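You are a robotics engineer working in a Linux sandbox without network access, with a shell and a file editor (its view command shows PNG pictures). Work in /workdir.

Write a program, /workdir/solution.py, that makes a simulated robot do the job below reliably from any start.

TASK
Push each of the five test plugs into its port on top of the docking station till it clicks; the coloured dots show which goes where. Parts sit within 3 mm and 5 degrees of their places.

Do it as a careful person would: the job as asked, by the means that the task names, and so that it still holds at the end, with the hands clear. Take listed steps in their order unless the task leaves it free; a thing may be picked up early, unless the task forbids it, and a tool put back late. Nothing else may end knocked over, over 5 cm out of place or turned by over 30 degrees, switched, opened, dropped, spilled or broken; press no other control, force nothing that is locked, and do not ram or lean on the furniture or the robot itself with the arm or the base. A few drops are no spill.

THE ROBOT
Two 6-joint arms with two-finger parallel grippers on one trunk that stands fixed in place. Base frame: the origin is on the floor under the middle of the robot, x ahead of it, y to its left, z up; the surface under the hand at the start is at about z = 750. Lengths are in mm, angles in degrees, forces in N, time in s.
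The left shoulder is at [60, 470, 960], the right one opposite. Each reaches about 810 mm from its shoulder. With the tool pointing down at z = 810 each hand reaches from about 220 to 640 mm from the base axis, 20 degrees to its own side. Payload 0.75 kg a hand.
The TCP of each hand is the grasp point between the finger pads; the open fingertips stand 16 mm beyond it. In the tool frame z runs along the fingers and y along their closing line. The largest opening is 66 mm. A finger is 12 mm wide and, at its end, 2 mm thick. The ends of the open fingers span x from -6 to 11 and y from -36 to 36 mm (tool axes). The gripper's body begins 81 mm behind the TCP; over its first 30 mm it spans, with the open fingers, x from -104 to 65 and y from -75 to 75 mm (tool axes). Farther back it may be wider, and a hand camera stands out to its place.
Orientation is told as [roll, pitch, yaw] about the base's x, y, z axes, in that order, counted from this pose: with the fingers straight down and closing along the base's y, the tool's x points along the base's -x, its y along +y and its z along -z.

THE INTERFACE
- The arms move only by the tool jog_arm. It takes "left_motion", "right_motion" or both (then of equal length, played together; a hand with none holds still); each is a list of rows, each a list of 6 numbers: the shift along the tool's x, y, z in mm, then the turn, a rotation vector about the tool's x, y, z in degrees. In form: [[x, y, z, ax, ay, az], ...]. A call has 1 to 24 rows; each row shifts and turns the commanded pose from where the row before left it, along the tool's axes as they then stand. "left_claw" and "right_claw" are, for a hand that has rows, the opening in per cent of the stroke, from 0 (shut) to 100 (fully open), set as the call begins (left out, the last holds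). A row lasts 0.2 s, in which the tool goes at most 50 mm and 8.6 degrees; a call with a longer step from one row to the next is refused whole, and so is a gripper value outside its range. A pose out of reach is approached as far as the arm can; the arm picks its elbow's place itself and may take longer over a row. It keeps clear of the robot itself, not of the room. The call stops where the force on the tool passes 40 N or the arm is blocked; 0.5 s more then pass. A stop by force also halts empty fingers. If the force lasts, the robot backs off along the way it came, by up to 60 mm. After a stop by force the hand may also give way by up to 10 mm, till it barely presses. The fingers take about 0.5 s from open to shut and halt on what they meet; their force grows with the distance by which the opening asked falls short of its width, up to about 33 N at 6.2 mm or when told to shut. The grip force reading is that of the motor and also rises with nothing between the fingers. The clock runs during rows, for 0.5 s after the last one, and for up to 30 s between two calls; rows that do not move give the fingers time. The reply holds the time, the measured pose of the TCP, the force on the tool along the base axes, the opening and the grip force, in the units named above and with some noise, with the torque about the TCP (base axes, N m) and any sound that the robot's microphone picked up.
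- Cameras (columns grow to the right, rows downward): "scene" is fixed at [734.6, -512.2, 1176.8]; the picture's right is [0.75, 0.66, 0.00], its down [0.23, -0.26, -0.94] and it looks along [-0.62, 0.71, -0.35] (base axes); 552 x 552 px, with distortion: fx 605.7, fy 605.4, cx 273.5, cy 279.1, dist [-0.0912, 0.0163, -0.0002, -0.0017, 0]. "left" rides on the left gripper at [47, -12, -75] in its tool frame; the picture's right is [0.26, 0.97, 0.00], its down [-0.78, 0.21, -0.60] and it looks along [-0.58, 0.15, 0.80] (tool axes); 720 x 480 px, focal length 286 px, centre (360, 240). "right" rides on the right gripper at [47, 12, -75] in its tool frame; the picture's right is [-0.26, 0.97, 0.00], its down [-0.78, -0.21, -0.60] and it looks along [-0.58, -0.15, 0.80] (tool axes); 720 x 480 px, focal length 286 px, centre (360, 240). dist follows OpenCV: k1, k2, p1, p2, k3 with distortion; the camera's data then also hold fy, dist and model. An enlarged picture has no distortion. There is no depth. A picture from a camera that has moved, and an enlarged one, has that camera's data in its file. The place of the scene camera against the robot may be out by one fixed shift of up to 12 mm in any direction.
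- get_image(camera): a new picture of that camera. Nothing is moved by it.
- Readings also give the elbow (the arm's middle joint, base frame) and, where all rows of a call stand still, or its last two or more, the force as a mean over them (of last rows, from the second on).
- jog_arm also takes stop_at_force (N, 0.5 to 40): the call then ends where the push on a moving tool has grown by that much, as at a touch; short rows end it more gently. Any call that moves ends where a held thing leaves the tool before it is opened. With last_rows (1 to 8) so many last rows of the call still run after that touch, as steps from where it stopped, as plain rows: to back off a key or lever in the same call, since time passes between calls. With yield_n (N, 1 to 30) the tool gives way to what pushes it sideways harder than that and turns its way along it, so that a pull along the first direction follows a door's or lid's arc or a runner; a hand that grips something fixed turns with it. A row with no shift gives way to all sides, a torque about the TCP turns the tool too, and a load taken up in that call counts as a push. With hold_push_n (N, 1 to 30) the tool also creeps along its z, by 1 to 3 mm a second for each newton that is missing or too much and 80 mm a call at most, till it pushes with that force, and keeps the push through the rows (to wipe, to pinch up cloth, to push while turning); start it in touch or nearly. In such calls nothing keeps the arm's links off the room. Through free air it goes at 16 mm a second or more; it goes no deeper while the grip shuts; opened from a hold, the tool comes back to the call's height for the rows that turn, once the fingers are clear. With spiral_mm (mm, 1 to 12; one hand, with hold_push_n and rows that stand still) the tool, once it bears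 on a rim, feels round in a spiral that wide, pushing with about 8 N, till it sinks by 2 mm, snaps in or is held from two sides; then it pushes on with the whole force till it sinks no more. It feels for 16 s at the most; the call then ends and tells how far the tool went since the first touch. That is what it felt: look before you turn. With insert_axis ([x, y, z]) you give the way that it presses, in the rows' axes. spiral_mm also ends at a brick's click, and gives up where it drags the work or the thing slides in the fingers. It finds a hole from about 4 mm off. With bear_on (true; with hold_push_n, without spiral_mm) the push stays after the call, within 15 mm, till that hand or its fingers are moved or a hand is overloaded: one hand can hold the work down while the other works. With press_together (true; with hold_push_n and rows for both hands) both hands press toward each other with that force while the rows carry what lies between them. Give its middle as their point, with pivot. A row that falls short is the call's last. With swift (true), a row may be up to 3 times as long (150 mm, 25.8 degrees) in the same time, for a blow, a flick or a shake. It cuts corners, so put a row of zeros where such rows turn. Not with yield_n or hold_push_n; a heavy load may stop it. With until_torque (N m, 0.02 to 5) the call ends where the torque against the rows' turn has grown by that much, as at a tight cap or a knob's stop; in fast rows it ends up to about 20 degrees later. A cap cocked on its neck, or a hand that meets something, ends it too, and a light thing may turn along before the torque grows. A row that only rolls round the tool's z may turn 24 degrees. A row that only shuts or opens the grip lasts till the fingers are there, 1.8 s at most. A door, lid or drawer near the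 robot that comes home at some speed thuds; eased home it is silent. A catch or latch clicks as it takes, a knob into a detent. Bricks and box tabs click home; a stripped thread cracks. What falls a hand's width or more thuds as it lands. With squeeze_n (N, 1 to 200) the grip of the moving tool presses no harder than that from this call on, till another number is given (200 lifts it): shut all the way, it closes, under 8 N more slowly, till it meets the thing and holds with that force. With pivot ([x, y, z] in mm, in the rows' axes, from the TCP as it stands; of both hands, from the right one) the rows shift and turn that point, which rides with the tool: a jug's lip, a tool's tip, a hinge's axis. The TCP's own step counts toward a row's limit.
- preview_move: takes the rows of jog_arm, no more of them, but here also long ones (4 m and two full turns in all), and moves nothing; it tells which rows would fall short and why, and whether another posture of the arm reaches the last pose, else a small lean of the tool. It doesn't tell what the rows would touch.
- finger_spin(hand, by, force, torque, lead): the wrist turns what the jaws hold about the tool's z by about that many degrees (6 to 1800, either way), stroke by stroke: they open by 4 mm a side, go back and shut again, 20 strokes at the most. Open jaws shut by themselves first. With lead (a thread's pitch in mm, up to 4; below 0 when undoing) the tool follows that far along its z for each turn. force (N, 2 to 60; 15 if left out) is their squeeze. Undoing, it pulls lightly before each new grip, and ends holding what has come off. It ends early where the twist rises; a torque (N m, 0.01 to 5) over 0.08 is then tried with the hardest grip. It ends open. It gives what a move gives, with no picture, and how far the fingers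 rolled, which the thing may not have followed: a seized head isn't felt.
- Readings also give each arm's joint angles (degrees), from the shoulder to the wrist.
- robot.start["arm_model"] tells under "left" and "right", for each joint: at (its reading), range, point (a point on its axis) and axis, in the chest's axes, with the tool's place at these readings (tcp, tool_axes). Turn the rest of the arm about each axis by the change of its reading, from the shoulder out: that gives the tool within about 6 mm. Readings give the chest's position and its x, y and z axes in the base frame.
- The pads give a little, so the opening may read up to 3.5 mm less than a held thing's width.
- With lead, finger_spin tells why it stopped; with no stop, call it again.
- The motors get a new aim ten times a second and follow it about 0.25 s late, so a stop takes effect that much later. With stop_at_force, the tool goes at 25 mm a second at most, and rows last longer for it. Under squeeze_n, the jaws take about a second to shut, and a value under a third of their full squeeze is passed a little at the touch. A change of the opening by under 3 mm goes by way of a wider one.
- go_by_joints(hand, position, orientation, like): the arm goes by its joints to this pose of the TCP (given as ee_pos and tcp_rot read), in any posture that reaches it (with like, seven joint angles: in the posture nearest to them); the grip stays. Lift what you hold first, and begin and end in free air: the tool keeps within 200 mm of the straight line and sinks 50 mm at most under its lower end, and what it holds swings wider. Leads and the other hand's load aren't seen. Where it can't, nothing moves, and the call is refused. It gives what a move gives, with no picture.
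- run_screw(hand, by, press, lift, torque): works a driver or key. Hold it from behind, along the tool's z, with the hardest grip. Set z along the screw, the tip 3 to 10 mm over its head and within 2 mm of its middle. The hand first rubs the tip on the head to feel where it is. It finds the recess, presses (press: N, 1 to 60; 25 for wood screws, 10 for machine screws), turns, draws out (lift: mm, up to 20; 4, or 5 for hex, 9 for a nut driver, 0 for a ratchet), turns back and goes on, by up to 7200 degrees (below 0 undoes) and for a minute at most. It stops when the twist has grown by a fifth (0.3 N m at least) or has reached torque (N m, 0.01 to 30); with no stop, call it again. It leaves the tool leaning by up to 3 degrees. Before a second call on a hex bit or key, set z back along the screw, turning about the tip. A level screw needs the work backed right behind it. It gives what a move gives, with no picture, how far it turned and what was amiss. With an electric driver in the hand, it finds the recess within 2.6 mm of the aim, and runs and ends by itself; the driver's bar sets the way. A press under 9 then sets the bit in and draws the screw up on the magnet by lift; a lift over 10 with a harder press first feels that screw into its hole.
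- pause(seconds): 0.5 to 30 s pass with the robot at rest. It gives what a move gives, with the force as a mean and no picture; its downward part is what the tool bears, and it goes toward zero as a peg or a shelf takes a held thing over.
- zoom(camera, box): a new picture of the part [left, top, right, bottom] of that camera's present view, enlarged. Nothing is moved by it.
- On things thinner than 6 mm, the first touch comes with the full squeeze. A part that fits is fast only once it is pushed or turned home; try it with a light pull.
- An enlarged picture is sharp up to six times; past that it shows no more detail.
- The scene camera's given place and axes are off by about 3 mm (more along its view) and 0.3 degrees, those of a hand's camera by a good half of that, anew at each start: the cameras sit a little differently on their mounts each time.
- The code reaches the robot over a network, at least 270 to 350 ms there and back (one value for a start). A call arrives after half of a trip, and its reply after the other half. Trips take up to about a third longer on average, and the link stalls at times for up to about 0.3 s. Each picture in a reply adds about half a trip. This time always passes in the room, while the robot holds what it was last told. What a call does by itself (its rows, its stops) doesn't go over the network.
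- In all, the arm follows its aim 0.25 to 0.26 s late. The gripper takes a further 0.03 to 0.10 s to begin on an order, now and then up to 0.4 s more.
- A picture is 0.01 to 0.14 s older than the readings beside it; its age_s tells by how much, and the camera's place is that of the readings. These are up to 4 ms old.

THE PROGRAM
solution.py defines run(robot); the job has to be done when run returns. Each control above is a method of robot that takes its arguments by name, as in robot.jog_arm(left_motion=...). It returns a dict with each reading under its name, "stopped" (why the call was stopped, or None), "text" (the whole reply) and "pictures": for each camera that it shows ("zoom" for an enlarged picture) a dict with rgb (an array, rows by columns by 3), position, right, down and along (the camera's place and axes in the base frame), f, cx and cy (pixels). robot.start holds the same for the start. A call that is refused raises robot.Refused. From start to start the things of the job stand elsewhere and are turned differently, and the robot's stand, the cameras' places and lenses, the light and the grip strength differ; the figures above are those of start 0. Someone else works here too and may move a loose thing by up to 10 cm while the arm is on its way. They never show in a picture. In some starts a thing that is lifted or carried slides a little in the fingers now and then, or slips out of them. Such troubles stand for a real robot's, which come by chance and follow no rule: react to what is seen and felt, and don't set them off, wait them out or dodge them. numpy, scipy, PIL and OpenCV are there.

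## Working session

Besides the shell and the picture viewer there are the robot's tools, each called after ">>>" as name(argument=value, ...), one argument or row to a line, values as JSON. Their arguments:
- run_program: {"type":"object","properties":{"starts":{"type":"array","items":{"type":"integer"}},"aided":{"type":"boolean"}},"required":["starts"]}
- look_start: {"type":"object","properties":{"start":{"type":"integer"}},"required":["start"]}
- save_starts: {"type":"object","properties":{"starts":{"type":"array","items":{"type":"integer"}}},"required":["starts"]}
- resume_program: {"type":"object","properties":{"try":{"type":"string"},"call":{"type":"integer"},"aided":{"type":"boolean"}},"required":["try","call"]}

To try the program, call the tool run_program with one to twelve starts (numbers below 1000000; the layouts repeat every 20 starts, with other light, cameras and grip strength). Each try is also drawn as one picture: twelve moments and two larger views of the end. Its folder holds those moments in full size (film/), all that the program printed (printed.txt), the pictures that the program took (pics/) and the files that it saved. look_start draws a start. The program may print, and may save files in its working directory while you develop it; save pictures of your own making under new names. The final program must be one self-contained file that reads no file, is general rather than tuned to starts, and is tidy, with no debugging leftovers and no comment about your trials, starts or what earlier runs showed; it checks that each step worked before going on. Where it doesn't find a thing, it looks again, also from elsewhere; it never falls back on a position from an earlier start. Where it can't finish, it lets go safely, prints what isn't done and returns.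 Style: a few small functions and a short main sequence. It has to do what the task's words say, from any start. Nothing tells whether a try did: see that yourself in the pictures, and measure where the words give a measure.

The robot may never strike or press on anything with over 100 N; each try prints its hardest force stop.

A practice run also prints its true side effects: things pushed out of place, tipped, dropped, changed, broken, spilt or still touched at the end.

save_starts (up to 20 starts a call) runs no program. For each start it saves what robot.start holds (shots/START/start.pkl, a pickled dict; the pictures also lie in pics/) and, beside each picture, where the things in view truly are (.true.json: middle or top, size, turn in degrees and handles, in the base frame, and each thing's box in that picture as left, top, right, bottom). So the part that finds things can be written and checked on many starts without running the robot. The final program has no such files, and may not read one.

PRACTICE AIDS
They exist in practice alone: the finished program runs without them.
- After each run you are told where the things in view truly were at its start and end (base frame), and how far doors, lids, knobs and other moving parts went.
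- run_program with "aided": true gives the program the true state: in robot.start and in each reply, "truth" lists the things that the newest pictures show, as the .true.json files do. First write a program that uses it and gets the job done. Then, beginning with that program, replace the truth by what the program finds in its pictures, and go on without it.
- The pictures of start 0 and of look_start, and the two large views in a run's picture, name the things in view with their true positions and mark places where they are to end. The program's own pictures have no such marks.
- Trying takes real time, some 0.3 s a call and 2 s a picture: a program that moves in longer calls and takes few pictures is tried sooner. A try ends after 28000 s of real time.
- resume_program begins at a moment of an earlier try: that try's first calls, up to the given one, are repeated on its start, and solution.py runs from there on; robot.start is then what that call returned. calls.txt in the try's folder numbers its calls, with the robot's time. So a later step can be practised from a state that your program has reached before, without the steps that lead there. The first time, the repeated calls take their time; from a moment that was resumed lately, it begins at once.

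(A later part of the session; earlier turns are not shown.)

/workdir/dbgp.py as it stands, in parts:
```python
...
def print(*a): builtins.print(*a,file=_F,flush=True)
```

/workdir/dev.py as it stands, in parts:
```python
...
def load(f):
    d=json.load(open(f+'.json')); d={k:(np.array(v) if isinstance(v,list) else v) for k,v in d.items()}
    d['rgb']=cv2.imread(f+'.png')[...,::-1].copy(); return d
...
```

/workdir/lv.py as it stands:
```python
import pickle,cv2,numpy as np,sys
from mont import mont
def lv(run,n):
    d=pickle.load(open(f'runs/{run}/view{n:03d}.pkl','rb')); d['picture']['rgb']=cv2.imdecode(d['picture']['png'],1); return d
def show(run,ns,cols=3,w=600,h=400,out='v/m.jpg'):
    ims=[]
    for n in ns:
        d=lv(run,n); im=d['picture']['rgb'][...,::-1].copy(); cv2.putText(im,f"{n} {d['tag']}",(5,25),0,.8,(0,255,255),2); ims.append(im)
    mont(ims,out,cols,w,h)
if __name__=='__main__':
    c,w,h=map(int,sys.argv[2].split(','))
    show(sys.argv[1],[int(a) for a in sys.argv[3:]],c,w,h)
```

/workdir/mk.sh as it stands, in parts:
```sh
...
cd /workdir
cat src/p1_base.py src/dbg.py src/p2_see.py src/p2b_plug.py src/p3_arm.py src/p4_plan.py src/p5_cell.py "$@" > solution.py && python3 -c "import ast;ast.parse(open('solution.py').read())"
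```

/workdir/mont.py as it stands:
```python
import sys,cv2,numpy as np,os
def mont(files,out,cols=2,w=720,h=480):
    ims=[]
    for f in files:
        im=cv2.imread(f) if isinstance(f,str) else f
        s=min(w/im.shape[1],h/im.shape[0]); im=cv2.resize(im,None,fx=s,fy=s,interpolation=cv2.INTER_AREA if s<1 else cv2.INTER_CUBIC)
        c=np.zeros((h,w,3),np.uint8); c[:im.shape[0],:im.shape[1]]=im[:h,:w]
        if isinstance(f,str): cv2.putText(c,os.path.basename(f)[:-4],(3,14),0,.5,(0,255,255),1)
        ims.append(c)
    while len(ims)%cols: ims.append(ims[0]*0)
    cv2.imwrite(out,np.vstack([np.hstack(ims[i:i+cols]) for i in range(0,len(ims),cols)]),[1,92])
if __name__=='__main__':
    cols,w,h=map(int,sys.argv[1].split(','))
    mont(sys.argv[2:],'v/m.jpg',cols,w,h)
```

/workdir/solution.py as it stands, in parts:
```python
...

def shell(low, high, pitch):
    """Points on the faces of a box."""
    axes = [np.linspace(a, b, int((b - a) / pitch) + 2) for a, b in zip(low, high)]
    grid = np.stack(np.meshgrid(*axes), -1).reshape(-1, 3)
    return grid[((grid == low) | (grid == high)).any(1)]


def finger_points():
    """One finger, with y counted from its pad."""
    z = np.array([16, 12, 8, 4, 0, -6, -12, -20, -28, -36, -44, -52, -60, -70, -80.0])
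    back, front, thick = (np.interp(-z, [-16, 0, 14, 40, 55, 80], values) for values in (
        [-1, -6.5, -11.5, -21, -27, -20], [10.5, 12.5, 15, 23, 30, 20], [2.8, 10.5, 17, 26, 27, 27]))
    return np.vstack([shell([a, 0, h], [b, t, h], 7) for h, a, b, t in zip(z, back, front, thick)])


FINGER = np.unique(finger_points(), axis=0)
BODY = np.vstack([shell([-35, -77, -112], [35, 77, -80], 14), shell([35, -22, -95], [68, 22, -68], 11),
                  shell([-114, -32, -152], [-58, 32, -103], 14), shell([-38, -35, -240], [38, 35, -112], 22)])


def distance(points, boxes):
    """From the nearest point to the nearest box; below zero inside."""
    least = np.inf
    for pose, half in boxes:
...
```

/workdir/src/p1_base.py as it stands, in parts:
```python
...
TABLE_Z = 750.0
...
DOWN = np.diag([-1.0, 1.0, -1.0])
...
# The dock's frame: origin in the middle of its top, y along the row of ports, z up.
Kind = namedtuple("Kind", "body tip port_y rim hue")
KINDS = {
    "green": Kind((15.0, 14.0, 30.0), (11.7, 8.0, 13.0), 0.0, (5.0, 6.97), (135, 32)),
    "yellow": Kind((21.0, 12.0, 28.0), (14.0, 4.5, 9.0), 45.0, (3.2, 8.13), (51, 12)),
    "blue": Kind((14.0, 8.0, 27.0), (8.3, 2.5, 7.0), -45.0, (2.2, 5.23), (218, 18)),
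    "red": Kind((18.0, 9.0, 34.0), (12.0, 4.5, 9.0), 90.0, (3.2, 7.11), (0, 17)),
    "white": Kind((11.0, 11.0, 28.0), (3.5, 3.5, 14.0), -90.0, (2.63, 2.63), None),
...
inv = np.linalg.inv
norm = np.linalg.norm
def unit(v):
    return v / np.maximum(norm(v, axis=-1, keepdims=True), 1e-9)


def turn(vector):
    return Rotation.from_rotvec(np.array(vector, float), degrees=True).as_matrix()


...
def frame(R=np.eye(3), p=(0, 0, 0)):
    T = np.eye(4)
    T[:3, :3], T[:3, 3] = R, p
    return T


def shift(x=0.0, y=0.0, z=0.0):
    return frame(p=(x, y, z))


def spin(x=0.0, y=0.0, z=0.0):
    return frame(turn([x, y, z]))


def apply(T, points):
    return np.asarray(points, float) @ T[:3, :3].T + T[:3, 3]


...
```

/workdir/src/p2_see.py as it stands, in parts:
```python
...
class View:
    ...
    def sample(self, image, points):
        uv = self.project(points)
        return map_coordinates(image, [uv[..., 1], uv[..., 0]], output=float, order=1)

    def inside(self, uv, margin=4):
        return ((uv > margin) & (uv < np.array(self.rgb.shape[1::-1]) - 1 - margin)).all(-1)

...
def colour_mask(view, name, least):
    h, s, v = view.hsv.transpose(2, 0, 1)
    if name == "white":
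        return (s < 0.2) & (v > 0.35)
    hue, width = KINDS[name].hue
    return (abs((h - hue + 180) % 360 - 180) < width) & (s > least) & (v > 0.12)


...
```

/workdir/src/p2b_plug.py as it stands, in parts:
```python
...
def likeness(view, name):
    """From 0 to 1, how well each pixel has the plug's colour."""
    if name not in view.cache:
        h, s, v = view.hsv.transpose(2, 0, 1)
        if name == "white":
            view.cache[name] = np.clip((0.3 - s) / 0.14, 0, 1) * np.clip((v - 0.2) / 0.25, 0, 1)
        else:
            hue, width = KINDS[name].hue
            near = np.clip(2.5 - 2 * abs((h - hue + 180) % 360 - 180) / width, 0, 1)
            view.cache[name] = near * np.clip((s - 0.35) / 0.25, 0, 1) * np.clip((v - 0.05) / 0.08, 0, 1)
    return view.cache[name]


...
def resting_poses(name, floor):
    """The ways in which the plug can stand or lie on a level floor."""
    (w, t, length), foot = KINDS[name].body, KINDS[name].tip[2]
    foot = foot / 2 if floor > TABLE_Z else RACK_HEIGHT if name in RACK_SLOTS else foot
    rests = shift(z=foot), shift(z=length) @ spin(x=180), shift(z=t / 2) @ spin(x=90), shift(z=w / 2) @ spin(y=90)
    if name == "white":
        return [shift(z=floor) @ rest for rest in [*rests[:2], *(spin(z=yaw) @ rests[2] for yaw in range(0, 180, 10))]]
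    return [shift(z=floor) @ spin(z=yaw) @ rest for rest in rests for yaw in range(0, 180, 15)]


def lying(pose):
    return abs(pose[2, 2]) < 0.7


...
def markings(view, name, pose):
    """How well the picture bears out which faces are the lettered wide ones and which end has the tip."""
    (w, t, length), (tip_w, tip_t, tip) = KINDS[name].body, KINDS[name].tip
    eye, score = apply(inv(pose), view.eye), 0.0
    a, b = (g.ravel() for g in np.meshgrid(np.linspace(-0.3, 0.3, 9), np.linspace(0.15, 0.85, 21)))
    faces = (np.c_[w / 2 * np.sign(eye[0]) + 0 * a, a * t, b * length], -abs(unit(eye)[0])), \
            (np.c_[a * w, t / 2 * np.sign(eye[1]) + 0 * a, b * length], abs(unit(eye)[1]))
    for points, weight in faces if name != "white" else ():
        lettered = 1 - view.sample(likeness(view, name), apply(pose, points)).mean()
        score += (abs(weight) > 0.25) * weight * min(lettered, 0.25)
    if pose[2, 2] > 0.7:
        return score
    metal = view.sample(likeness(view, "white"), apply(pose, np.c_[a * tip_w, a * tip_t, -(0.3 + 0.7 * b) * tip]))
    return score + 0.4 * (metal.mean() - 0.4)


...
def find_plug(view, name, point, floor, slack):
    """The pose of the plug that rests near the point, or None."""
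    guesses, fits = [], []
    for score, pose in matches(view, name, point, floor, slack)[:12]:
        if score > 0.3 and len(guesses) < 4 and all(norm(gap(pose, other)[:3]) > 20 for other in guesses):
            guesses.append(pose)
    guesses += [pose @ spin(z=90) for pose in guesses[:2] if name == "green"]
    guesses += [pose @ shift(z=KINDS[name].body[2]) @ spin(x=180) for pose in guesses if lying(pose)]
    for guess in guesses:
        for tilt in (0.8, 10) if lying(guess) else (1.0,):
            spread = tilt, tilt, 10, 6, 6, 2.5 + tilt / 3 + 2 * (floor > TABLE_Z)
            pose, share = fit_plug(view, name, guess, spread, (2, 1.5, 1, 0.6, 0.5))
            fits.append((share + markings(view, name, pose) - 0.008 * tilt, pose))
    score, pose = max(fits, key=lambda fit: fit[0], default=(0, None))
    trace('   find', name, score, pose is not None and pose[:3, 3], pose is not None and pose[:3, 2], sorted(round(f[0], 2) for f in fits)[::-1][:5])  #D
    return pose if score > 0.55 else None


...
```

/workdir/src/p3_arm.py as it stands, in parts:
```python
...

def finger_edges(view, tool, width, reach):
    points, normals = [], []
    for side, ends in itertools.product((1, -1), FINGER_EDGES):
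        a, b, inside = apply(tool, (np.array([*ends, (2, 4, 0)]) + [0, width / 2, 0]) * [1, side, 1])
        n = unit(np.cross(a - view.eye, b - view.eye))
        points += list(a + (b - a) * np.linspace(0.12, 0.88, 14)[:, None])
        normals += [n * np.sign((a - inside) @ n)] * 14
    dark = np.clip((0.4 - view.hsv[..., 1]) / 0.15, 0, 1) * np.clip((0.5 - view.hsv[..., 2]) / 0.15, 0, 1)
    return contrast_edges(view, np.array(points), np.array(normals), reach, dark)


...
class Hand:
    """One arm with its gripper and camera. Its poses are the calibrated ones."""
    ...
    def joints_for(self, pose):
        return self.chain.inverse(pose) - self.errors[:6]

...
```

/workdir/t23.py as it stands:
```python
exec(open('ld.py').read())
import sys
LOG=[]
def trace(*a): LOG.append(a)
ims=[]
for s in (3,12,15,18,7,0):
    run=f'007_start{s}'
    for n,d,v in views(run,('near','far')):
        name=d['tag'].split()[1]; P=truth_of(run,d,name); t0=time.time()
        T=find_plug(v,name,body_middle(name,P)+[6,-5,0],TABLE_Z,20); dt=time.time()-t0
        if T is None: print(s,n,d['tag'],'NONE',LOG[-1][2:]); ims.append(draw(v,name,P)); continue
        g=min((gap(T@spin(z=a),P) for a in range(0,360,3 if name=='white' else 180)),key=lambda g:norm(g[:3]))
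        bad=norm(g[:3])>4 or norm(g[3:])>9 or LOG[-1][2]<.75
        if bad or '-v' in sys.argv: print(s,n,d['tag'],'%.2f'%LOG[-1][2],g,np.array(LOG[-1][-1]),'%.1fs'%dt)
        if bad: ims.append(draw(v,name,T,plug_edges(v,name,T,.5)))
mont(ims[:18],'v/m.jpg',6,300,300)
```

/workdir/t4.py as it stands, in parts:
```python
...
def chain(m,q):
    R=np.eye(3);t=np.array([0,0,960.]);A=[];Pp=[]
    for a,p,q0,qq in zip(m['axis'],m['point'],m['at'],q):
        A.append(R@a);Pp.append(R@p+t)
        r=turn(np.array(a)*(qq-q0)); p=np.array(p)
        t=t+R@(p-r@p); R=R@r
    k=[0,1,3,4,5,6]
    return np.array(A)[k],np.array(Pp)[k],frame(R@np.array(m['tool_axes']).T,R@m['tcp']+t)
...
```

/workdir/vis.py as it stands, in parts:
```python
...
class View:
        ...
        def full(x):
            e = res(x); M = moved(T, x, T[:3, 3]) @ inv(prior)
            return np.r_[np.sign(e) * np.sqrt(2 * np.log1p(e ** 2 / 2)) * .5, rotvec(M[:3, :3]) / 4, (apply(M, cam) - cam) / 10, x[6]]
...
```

View /workdir/v/m2.jpg

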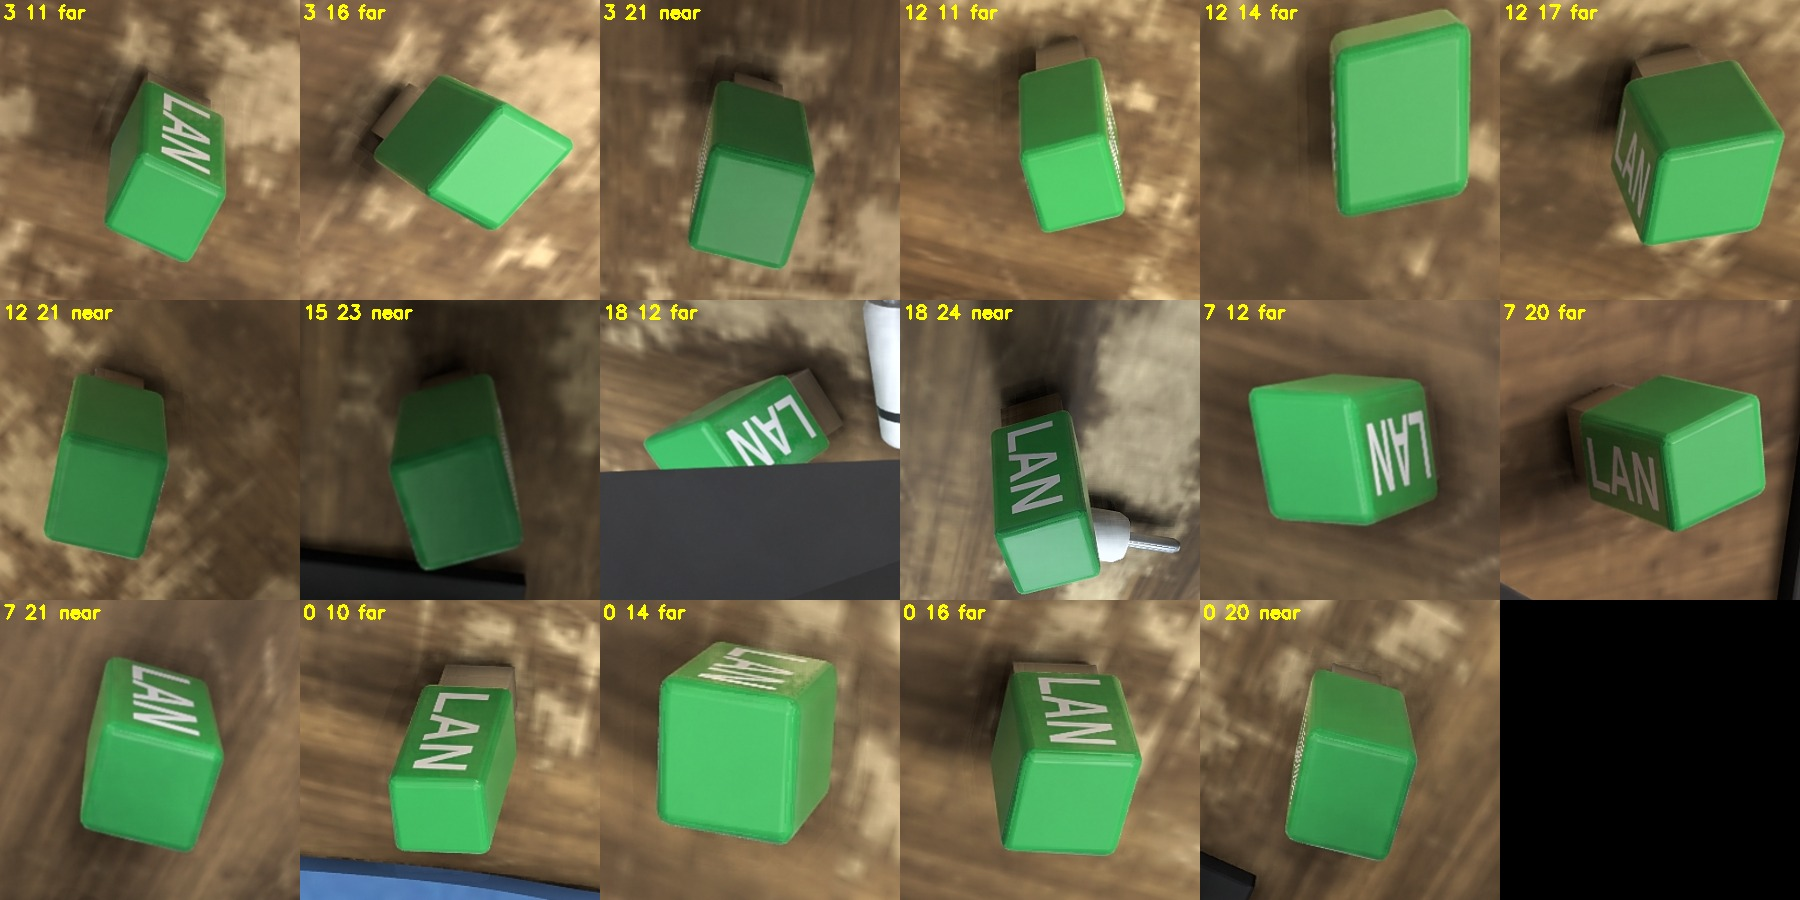

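```bash
cd /workdir; python3 - <<'E'
import re
p='src/p1_base.py'; s=open(p).read()
s=s.replace('''Kind = namedtuple("Kind", "body tip port_y rim hue")''','''# A colour is its hue, how far the hue may be off, and its least saturation.
Kind = namedtuple("Kind", "body tip port_y rim colour")''')
s=s.replace('(135, 32))','(130, 50, 0.12))').replace('(51, 12))','(51, 12, 0.35))').replace('(218, 18))','(218, 18, 0.3))').replace('(0, 17))','(0, 17, 0.35))')
open(p,'w').write(s)
p='src/p2_see.py'; s=open(p).read()
s=s.replace('''    hue, width = KINDS[name].hue
    return (abs((h - hue + 180) % 360 - 180) < width)''','''    hue, width, _ = KINDS[name].colour
    return (abs((h - hue + 180) % 360 - 180) < min(width, 35))''')
open(p,'w').write(s)
p='src/p2b_plug.py'; s=open(p).read()
s=s.replace('''            hue, width = KINDS[name].hue
''','''            hue, width, least = KINDS[name].colour
''').replace("np.clip((s - 0.35) / 0.25, 0, 1)","np.clip((s / least - 1) / 0.7, 0, 1)")
s=s.replace('''    rests = shift(z=foot), shift(z=length) @ spin(x=180), shift(z=t / 2) @ spin(x=90), shift(z=w / 2) @ spin(y=90)
    if name == "white":
        return [shift(z=floor) @ rest for rest in [*rests[:2], *(spin(z=yaw) @ rests[2] for yaw in range(0, 180, 10))]]
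''','''    rests = shift(z=foot), shift(z=t / 2) @ spin(x=90), shift(z=w / 2) @ spin(y=90)
    if name == "white":
        return [shift(z=floor) @ rest for rest in [rests[0], *(spin(z=yaw) @ rests[1] for yaw in range(0, 180, 10))]]
''').replace("    (w, t, length), foot = KINDS[name].body, KINDS[name].tip[2]","    (w, t, _), foot = KINDS[name].body, KINDS[name].tip[2]")
s=s.replace('''        lettered = 1 - view.sample(likeness(view, name), apply(pose, points)).mean()
        score += (abs(weight) > 0.25) * weight * min(lettered, 0.25)
''','''        rgb = np.array([view.sample(view.rgb[..., k], apply(pose, points)) for k in range(3)])
        lettered = rgb.min(0).std() / (rgb.max(0).mean() + 5)
        score += (abs(weight) > 0.15) * 2.5 * weight * (min(lettered, 0.2) - 0.09)
''')
s=s.replace('''    guesses += [pose @ spin(z=90) for pose in guesses[:2] if name == "green"]''','''    guesses += [pose @ spin(z=90) for pose in guesses if name == "green"]''')
s=s.replace('''for tilt in (0.8, 10) if lying(guess) else (1.0,):''','''for tilt in (0.8, 10) if lying(guess) and name != "white" else (1.0,):''')
open(p,'w').write(s)
E
time python3 t23.py
```

```text
3 10 far yellow 1.13 [145.5  -19.57  78.98  -0.04  21.38   5.84] [1.13 1.13 1.12 0.95 0.93] 1.1s
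3 19 far yellow 0.63 [164.09 -11.06  -0.15   1.03  19.1    3.99] [0.63 0.6  0.52 0.49 0.47] 0.6s
3 22 near yellow 1.15 [150.05 -15.38   0.16  -0.09  19.38   2.62] [1.15 1.14 1.06 1.06 0.74] 0.7s
12 22 near yellow 1.42 [-65.17 -73.26 -67.89   5.68  -6.33   2.19] [1.42 1.34 1.02 0.94 0.84] 0.7s
12 23 near white NONE (0, False, False, [])
18 22 far red 0.56 [ 74.91 -56.78   4.24  25.38  36.79  -8.33] [0.56 0.5  0.45 0.41 0.36] 0.5s
real	0m37.570s
user	0m37.458s
sys	0m0.196s
```

```bash
cd /workdir; cat > t25.py <<'E'
import json
for s in range(20):
    th=json.load(open(f'shots/{s}/pics/000_scene.true.json'))['things']
    d=[t for t in th if 'dock' in t['name']][0]; k=[t for t in th if 'rack' in t['name']][0]
    out=[f"{s:2d} dock {d['centre'][0]:.0f},{d['centre'][1]:.0f} y{d['yaw']:.0f} rack {k['centre'][0]:.0f},{k['centre'][1]:.0f} y{k['yaw']:.0f}"]
    for t in th:
        if t['name'].split()[0] in('green','yellow','white'): out.append(f"{t['name'][0]} {t['centre'][0]:.0f},{t['centre'][1]:.0f} t{t['tilt']}")
    out.append('|'+' '.join(f"{t['name'].split()[-1][:5]} {t['centre'][0]:.0f},{t['centre'][1]:.0f}" for t in th if not any(w in t['name'] for w in('plug','dock','button'))))
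    print('  '.join(out))
E
python3 t25.py; cat runs/006_start5/dbg.txt | sed -n 1,400p | grep -n -i "hold_push\|=====" | cut -c1-420
```

```text
 0 dock 360,-145 y-90 rack 381,27 y1  y 241,34 t0  g 481,89 t0  w 331,192 t90  |cloth 613,88 scale 670,-185 cover 610,393
 1 dock 360,-145 y-90 rack 367,55 y0  y 244,56 t0  g 461,-41 t0  w 466,-112 t90  |scale 670,-185 cloth 613,88
 2 dock 460,-145 y-90 rack 452,41 y5  y 489,112 t0  g 391,120 t0  w 557,174 t90  |
 3 dock 360,-145 y-90 rack 400,32 y-6  y 369,74 t75  g 412,136 t0  w 261,-16 t90  |cloth 613,88 cover 610,393 dish 750,150
 4 dock 360,-45 y-90 rack 367,155 y0  y 252,93 t0  g 398,194 t0  w 335,228 t90  |cover 610,493
 5 dock 360,-45 y-90 rack 364,143 y-1  y 347,198 t0  g 430,292 t0  w 381,271 t90  |scale 670,-85 cloth 613,188
 6 dock 410,-195 y-90 rack 395,41 y2  y 496,-76 t0  g 446,-21 t0  w 528,-125 t90  |
 7 dock 410,-95 y-90 rack 407,128 y0  y 394,183 t0  g 392,67 t0  w 289,-36 t90  |cloth 663,138 cover 660,443
 8 dock 410,-95 y-90 rack 459,120 y2  y 524,176 t0  g 340,178 t0  w 324,-5 t90  |
 9 dock 360,-145 y-90 rack 403,40 y-8  y 455,116 t0  g 274,-28 t0  w 304,106 t90  |cloth 613,88 scale 670,-185
10 dock 360,-145 y-90 rack 408,38 y2  y 434,101 t0  g 302,-37 t0  w 481,91 t90  |cloth 613,88 cover 610,393 scale 670,-185
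11 dock 460,-95 y-90 rack 494,86 y-5  y 346,92 t0  g 439,180 t0  w 533,200 t90  |
12 dock 410,-195 y-90 rack 439,23 y6  y 330,55 t90  g 476,108 t0  w 284,-129 t90  |scale 720,-235 cloth 663,38
13 dock 410,-145 y-90 rack 422,51 y-9  y 420,132 t0  g 308,-30 t0  w 349,140 t90  |cover 660,393 cloth 663,88
14 dock 360,-145 y-90 rack 346,44 y0  y 306,121 t0  g 467,125 t0  w 486,74 t90  |cover 610,393 cloth 613,88 scale 670,-185
15 dock 360,-195 y-90 rack 367,5 y0  y 361,-33 t0  g 283,-49 t0  w 477,5 t90  |scale 670,-235
16 dock 460,-95 y-90 rack 450,110 y2  y 557,41 t0  g 564,210 t0  w 565,-43 t90  |
17 dock 360,-145 y-90 rack 367,55 y0  y 449,-88 t0  g 273,112 t0  w 471,-118 t90  |cloth 613,88 scale 670,-185
18 dock 360,-95 y-90 rack 371,122 y5  y 449,202 t0  g 435,7 t0  w 415,27 t90  |scale 670,-135 cloth 613,138
19 dock 360,-95 y-90 rack 367,105 y0  y 433,53 t0  g 259,196 t0  w 457,169 t90  |cloth 613,138 scale 670,-135
32:  47.8 ===== green left 0.77 35.0 [ 0.    2.74 25.52] [-0.   -0.34 -0.94]
85: 133.9       jog l 2 {'hold_push_n': 20, 'spiral_mm': 5, 'insert_axis': [0.34202014332566866, -0.0, 0.9396926207859083]} [359.76 -44.03 865.17] F [ 1.3 -7.   4.2] w 13.9 stopped in row 2 (left hand): it sank and bears again, or is held from two sides; the commanded pose is now the measured one the left tool went since the first touch: [-2.8, 1.1, -12.8] | heard: snap | stopped in row 2 (left hand): it sank and bea
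92: 138.0 ===== yellow left 0.07 32.0 [ 0.  0. 26.] [ 0.  0. -1.]
148: 213.9       jog l 2 {'hold_push_n': 20, 'spiral_mm': 5, 'insert_axis': [-0.0, -0.0, 1.0]} [364.86  -1.19 862.5 ] F [  9.2 -13.4   6.7] w 10.7 stopped in row 2 (left hand): it sank and bears again, or is held from two sides; the commanded pose is now the measured one the left tool went since the first touch: [-2.7, 0.8, -8.8] | heard: snap | stopped in row 2 (left hand): it sank and bears again, or is held from t
155: 218.2 ===== blue left 1.73 28.0 [-4.   -0.   23.93] [ 0.5  -0.   -0.87]
211: 291.6       jog l 2 {'hold_push_n': 20, 'spiral_mm': 5, 'insert_axis': [0.49999999999999994, -0.0, 0.8660254037844387]} [364.52 -90.3  862.44] F [0.5 1.4 3.9] w 6.6 stopped in row 2 (left hand): it sank and bears again, or is held from two sides; the commanded pose is now the measured one the left tool went since the first touch: [0.3, -2.0, -3.5] | heard: snap | stopped in row 2 (left hand): it sank and bears a
218: 295.8 ===== red left 0.0 29.0 [ 0.  0. 29.] [ 0.  0. -1.]
268: 368.4       jog l 2 {'hold_push_n': 20, 'spiral_mm': 5, 'insert_axis': [-0.0, -0.0, 1.0]} [364.59  42.77 866.56] F [-1.1  2.9  0.9] w 7.7 stopped in row 2 (left hand): it sank and bears again, or is held from two sides; the commanded pose is now the measured one the left tool went since the first touch: [0.1, -0.4, -4.3] | heard: snap | stopped in row 2 (left hand): it sank and bears again, or is held from two s
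275: 372.6 ===== white left 4.09 31.0 [ 0.   11.93 23.14] [-0.   -0.77 -0.64]
331: 453.9       jog l 2 {'hold_push_n': 20, 'spiral_mm': 5, 'insert_axis': [0.7660444431189779, 1.6514000832979033e-17, 0.6427876096865391]} [ 324.65 -133.56  778.07] F [ 6.4 -6.5 12.5] w 9.8  the left tool went since the first touch: [-28.2, -3.9, -102.0] | stops so far: 1
```

```bash
cd /workdir; python3 - <<'E'
import pickle
st=pickle.load(open('shots/0/start.pkl','rb'))
print(st.keys()); print(st['arm_model']['right']['range'])
E
python3 lv.py 006_start5 4,450,300 $(python3 - <<'E'
import pickle,glob
out=[]
for n in range(len(glob.glob('runs/006_start5/view*'))):
    d=pickle.load(open(f'runs/006_start5/view{n:03d}.pkl','rb'))
    if d['tag'].endswith(('over','held')): out.append(n)
print(*out)
E
)
```

```text
dict_keys(['stopped', 'text', 'time', 'left_ee_pos', 'left_tcp_rot', 'left_force', 'left_ft_torque', 'left_width', 'left_gripper_force', 'left_joint angles', 'left_elbow', 'right_ee_pos', 'right_tcp_rot', 'right_force', 'right_ft_torque', 'right_width', 'right_gripper_force', 'right_joint angles', 'right_elbow', 'chest position', 'chest axes', 'pictures', 'arm_model'])
[[-175.0, 175.0], [-104.0, 70.0], [0.0, 0.0], [2.0, 178.0], [-175.0, 175.0], [-105.0, 126.0], [-175.0, 175.0]]
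```

View /workdir/v/m.jpg

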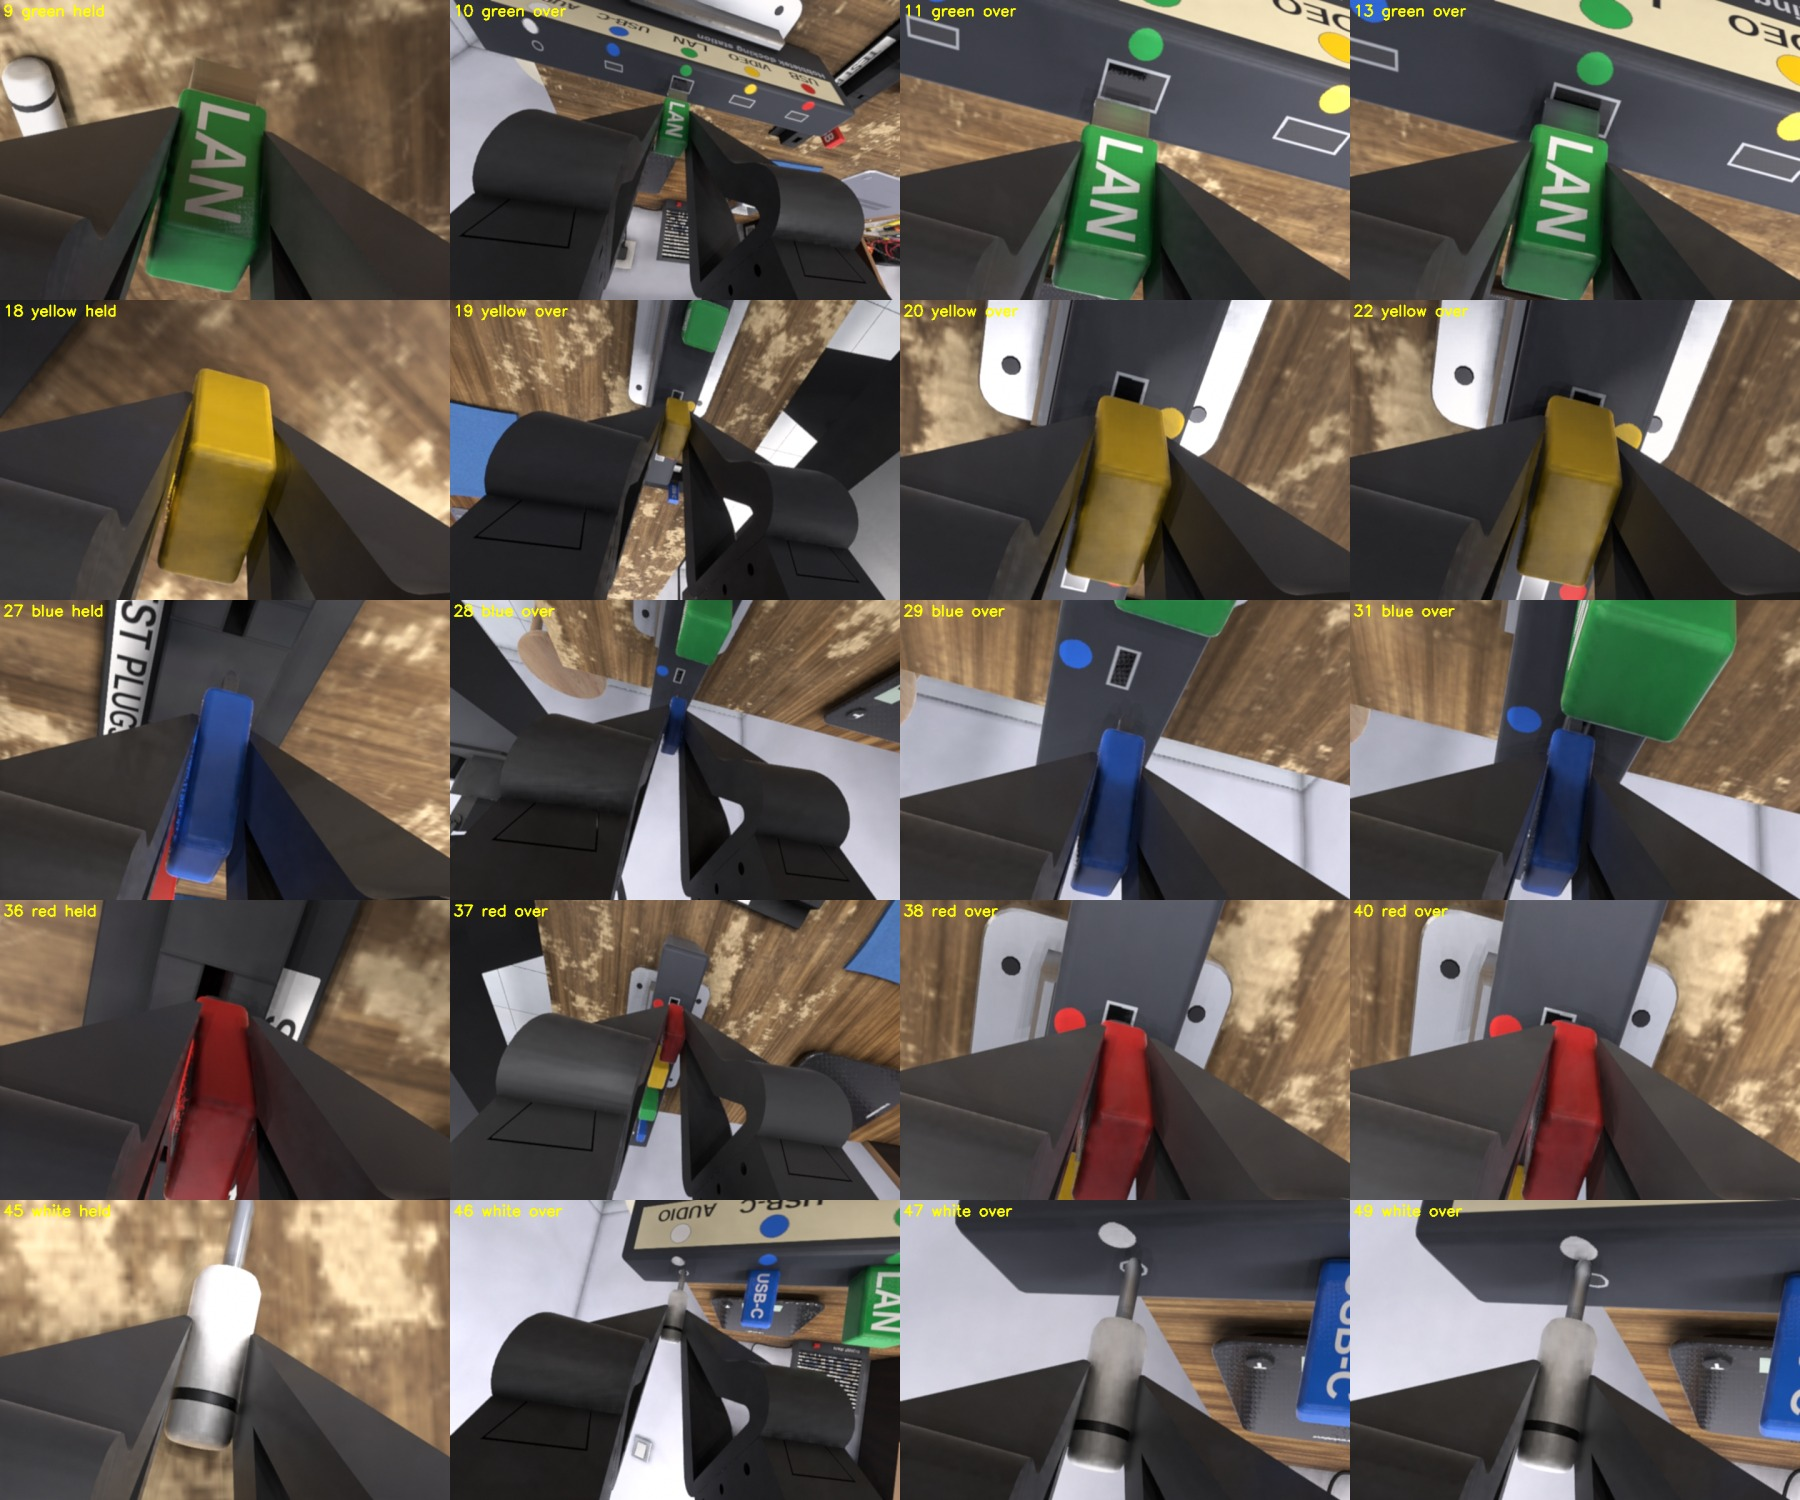

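```bash
cd /workdir; cp -r src src_old1; cat > src/p4_plan.py <<'E'

# ---------------------------------------------------------------- planning

PLATFORM = (shift(-118, 0, 540), np.array([300.0, 700.0, 300.0]))
TABLE = (shift(500, 0, TABLE_Z - 500), np.array([2000.0, 2000.0, 500.0]))
MAX_STRETCH, TRAVEL_Z, HOVER = 599.0, 930.0, 30.0
PAD = np.array([3.5, 0.0, 7.0])
# `grasp` is the tool's pose in the plug's frame; `target` is the plug's pose at the end.
Plan = namedtuple("Plan", "cost hand grasp width opening target", defaults=[None] * 5)
NO_PLAN = Plan(np.inf)


def easiest(plans):
    return min(plans, key=lambda plan: plan.cost, default=NO_PLAN)


def distances(points, boxes):
    """From each point to the nearest box; below zero inside."""
    poses, halves = (np.array(column) for column in zip(*boxes))
    d = abs((points - poses[:, None, :3, 3]) @ poses[:, :3, :3]) - halves[:, None]
    return (np.sqrt(np.square(np.maximum(d, 0)).sum(2)) + np.minimum(d.max(2), 0)).min(0)


def room(tool, opening, boxes):
    """The clearance of the fingers from everything but the table, and that of the gripper's body."""
    fingers = np.vstack([finger(side, opening) for side in (1, -1)])
    return distances(apply(tool, fingers), boxes).min(), distances(apply(tool, BODY), boxes + [TABLE]).min()


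def plug_box(name, pose):
    (w, t, length), tip = KINDS[name].body, KINDS[name].tip[2]
    return pose @ shift(z=(length - tip) / 2), np.array([w, t, length + tip]) / 2


def dock_boxes(dock):
    return [(dock @ shift(z=-43), np.array([15, 125, 43.0])), (dock @ shift(z=-84), np.array([45, 85, 2.0])),
            (dock @ shift(z=-68), np.array([21, 76, 18.0]))]


def rack_boxes(rack):
    return [(rack @ shift(z=3), np.array([100, 26, 3.0])), (rack @ shift(z=11), np.array([97, 12, 11.0]))]


def port_pose(dock, name):
    """Where the plug is when it is home."""
    return dock @ shift(y=KINDS[name].port_y) @ spin(z=90)


def raised(hand, pose, height):
    """The pose lifted to the height, and drawn in where the arm is too short for that."""
    pose = shift(z=max(height - pose[2, 3], 0)) @ pose
    inward = unit((hand.chain.shoulder - pose[:3, 3]) * [1, 1, 0])
    return shift(*inward * max(hand.chain.stretch(pose) - MAX_STRETCH, 0) * 1.1) @ pose


def strain(hand, tool, opening, boxes):
    """How awkward it is to work at this pose of the tool; infinite if it cannot be done."""
    stretch = max(hand.chain.stretch(tool), hand.chain.stretch(shift(z=HOVER) @ tool) - 2)
    if stretch > MAX_STRETCH:
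        return np.inf
    q = hand.joints_for(tool)
    margin = min(*(q - hand.chain.limits[:, 0] - 9), *(hand.chain.limits[:, 1] - q - 7), q[4] - 14, 115 - abs(q[3]))
    if margin < 0:
        return np.inf
    fingers, body = room(tool, opening, boxes)
    if fingers < 0.5 or body < 7 or (stretch > 585 and min(room(raised(hand, tool, tool[2, 3] + 70), opening, boxes)) < 3):
        return np.inf
    return (max(stretch - 570, 0) / 12) ** 2 + max(7 - fingers, 0) ** 2 / 5 + max(25 - body, 0) ** 2 / 60 + max(14 - margin, 0) / 4


def headroom(tool, width):
    """How far the fingertips are above the table."""
    return apply(tool, [[x, y, 16] for x in (-1, 10.5) for y in (-width / 2 - 3, width / 2 + 3)])[:, 2].min() - TABLE_Z


def off_table(pose, grasp, width):
    """The grasp of a plug at this pose, drawn back until the fingertips clear the table."""
    return inv(pose) @ shift(z=max(0.8 - headroom(pose @ grasp, width), 0)) @ pose @ grasp


def from_above(tool):
    return abs(tool[2, 1]) < 0.4 and tool[2, 2] < -0.5


def grasps(name, pose, leans):
    """Grasps with the width that they hold. The tool leans from the plug's axis about its closing
    line, towards its camera if the lean is positive."""
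    w, t, length = KINDS[name].body
    for side, lean in itertools.product((0, 90, 180, 270), leans):
        grasp = shift(z=length - 10) @ spin(z=side) @ spin(y=-lean) @ frame(DOWN) @ shift(*-PAD)
        if from_above(pose @ grasp):
            width = w if side % 180 else t
            yield off_table(pose, grasp, width), width


def end_grasps(name, pose):
    """Grasps of a lying plug by its two ends, for when its sides are not free."""
    length, tip = KINDS[name].body[2], KINDS[name].tip[2]
    heading = np.degrees(np.arctan2(pose[1, 2], pose[0, 2]))
    for side, lean in itertools.product((90, 270), (-20, 0, 20, 40)) if lying(pose) else ():
        tool = shift(*apply(pose, [0, 0, (length - tip) / 2])) @ spin(z=heading + side) @ spin(y=-lean) @ frame(DOWN)
        yield off_table(pose, inv(pose) @ tool @ shift(*-PAD), length + tip), length + tip


def flimsiness(name, grasp, width):
    """Counts against grasps that hold little of the plug, or by its ends."""
    return (norm(apply(grasp, PAD)[:2]) / 4) ** 2 + 8 * (width > KINDS[name].body[2])


class Planner:
    """Finds the easiest next move for one plug: into its port, or to a spot from where that can be done."""

    def __init__(self, hands, name, dock, boxes, spots):
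        self.hands, self.name, self.dock, self.boxes, self.spots = hands, name, dock, boxes, spots
        self.ports, self.onward = {}, {}

    def takes(self, pose, choices, spares=(20, 13, 8)):
        for (grasp, width), hand in itertools.product(choices, self.hands):
            cost, spare = min((strain(hand, pose @ grasp, width + spare, self.boxes) + (20 - spare) / 4, spare) for spare in spares)
            if cost < np.inf:
                yield Plan(cost, hand, grasp, width, width + spare)

    def into_port(self, plan):
        key = plan.hand, tuple(plan.grasp.round(1).ravel())
        if key not in self.ports:
            targets = [port_pose(self.dock, self.name) @ spin(z=a) for a in range(0, 360, 15 if self.name == "white" else 180)]
            lean = np.degrees(np.arctan2(-plan.grasp[2, 0], -plan.grasp[2, 2]))
            extra = ((lean - 18) / 22) ** 2 + flimsiness(self.name, plan.grasp, plan.width)
            self.ports[key] = easiest(Plan(extra + strain(plan.hand, T @ plan.grasp, plan.width + 10, self.boxes), target=T) for T in targets)
        return plan._replace(cost=plan.cost + self.ports[key].cost, target=self.ports[key].target)

    def direct(self, pose, leans=(-10, 0, 10, 20, 30, 38, 45, 50, 55), spares=(20, 13, 8)):
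        return easiest(map(self.into_port, self.takes(pose, grasps(self.name, pose, leans), spares)))

    def aside(self, plan, bound=np.inf, regrip=True):
        """The plan, completed with where to set the plug down."""
        best = Plan(bound)
        for i, rest in enumerate(steady_poses(self.name)):
            grasp = off_table(rest, plan.grasp, plan.width) if regrip else plan.grasp
            base = plan.cost + flimsiness(self.name, grasp, plan.width)
            for spot, yaw in itertools.product(self.spots, range(0, 360, 15 if lying(rest) else 45)) if from_above(rest @ grasp) else ():
                target, key = shift(*spot) @ spin(z=yaw) @ rest, (i, *spot, yaw)
                if base + self.onward.get(key, 0) < best.cost:
                    cost = base + strain(plan.hand, target @ grasp, plan.width + 14, self.boxes)
                    if cost < best.cost and key not in self.onward:
                        self.onward[key] = self.direct(target, (50,) if lying(rest) else (20,), (26,)).cost + 1.5
                    if cost + self.onward.get(key, 0) < best.cost:
                        best = plan._replace(cost=cost + self.onward[key], grasp=grasp, target=target)
        return best

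    def relay(self, pose):
        leans = (-130, -110, -90, -70, -45, 0, 20, 45, 70, 90, 110, 130)
        plans, best = self.takes(pose, [*grasps(self.name, pose, leans), *end_grasps(self.name, pose)]), NO_PLAN
        for plan in sorted(plans, key=lambda plan: plan.cost + flimsiness(self.name, plan.grasp, plan.width)):
            best = easiest([best, self.aside(plan, best.cost - 0.5)._replace()]) if False else best
            better = self.aside(plan, best.cost - 0.5)
            best = better if better.hand else best
        return best


def steady_poses(name):
    """The ways in which the plug can be left on the table."""
    w, t, _ = KINDS[name].body
    rests = [shift(z=t / 2) @ spin(x=a) for a in (90, -90)] + [shift(z=w / 2) @ spin(y=a) for a in (90, -90)]
    return [shift(z=TABLE_Z) @ rest for rest in rests + [shift(z=KINDS[name].tip[2])] * (name == "green")]


def free_spots(footings, boxes):
    """Places on the table that lie between things standing on it, well away from each."""
    hull = cv2.convexHull(np.array(footings, np.float32)[:, :2])
    x, y, w, h = cv2.boundingRect(hull)
    spots = np.array([p for p in itertools.product(range(x, x + w, 25), range(y, y + h, 25)) if cv2.pointPolygonTest(hull, p, True) > 0])
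    return spots[distances(np.c_[spots, np.full(len(spots), TABLE_Z)], boxes) > 42]
E
sed -i '/if False else best/d' src/p4_plan.py
python3 - <<'E'
p='src/p3_arm.py'; s=open(p).read()
s=s.replace('''def finger_edges(view''','''def shell(low, high, pitch):
    """Points on the faces of a box."""
    axes = [np.linspace(a, b, int((b - a) / pitch) + 2) for a, b in zip(low, high)]
    grid = np.stack(np.meshgrid(*axes), -1).reshape(-1, 3)
    return np.unique(grid[((grid == low) | (grid == high)).any(1)], axis=0)


def finger_slice(z):
    back, front, thick = (np.interp(-z, [-16, 0, 14, 40, 55, 80], values) for values in (
        [-1, -6.5, -11.5, -21, -27, -20], [10.5, 12.5, 15, 23, 30, 20], [2.8, 10.5, 17, 26, 27, 27]))
    return shell([back, 0, z], [front, thick, z], 7 if z > -25 else 13)


FINGER = np.vstack([finger_slice(z) for z in (16, 12, 8, 4, 0, -6, -12, -20, -28, -36, -44, -52, -60, -70, -80)])
BODY = np.vstack([shell([-35, -77, -112], [35, 77, -80], 16), shell([35, -22, -95], [68, 22, -68], 12),
                  shell([-114, -32, -152], [-58, 32, -103], 17), shell([-38, -35, -240], [38, 35, -112], 26)])


def finger(side, opening):
    return (FINGER + [0, opening / 2, 0]) * [1, side, 1]


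def finger_edges(view''',1)
open(p,'w').write(s)
E
cat > t8.py <<'E'
import pickle,json,time,sys
exec(''.join(open(f'src/{p}.py').read() for p in ('p1_base','p2_see','p2b_plug','p3_arm','p4_plan')))
np.set_printoptions(precision=0, suppress=True, linewidth=200)
def true_pose(t,s):
    name=t['name'].split()[0]; k=KINDS[name]
    R=turn([0,0,t['yaw']])@turn([t['tilt'],0,0])
    if name=='yellow' and s==3: R=turn([150,-15.4,0])@R
    if name=='yellow' and s==12: R=turn([-65.2,-73.3,-67.9])@R
    return name,frame(R,t['centre'])@shift(z=-(k.body[2]-k.tip[2])/2)
class Rb: pass
def layout(s):
    r=Rb(); r.start=pickle.load(open(f'shots/{s}/start.pkl','rb'))
    th=json.load(open(f'shots/{s}/pics/000_scene.true.json'))['things']
    plugs=dict(true_pose(t,s) for t in th if t['name'].endswith('plug'))
    d=[t for t in th if 'dock' in t['name']][0]; dock=shift(*d['centre'][:2],836)
    k=[t for t in th if 'rack' in t['name']][0]; rack=shift(*k['centre'][:2],750)@spin(z=k['yaw'])
    return r,plugs,dock,rack
def tell(p): return 'none' if p.hand is None else '%s %.0f w%.0f+%.0f c%.1f'%(p.hand.name[0],np.degrees(np.arctan2(-p.grasp[2,0],-p.grasp[2,2])),p.width,p.opening-p.width,p.cost)
if __name__=='__main__':
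  for s in [int(a) for a in sys.argv[1:]] or range(20):
    r,plugs,dock,rack=layout(s); hands=[Hand(r,'left'),Hand(r,'right')]; out=[]; t0=time.time()
    foot=[p[:3,3] for p in plugs.values()]+list(apply(dock,[[x,y,0] for x in (-45,45) for y in (-85,85)]))+list(apply(rack,[[x,y,0] for x in (-100,100) for y in (-26,26)]))
    for n in KINDS:
        boxes=[PLATFORM]+dock_boxes(dock)+rack_boxes(rack)+[plug_box(m,p) for m,p in plugs.items() if m!=n]
        P=Planner(hands,n,dock,boxes,free_spots(foot,boxes))
        p=P.direct(plugs[n]); t=n[0].upper()+': '+tell(p)
        if p.cost>14:
            p=P.relay(plugs[n]); t+=' [%d '%len(P.spots)+tell(p)
            if p.hand: t+=' %s -> '%p.target[:3,3]+tell(P.direct(p.target))
            t+=']'
        out.append(t)
        plugs[n]=port_pose(dock,n)
    print(s,*out,'%.0fs'%(time.time()-t0),sep=' | ',flush=True)
E
time python3 t8.py
```

```text
Traceback (most recent call last):
  File "/workdir/t8.py", line 25, in <module>
    P=Planner(hands,n,dock,boxes,free_spots(foot,boxes))
                                 ~~~~~~~~~~^^^^^^^^^^^^
  File "<string>", line 889, in free_spots
cv2.error: OpenCV(4.12.0) /io/opencv/modules/imgproc/src/convhull.cpp:143: error: (-215:Assertion failed) total >= 0 && (depth == CV_32F || depth == CV_32S) in function 'convexHull'


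real	0m1.096s
user	0m0.831s
sys	0m0.312s
```

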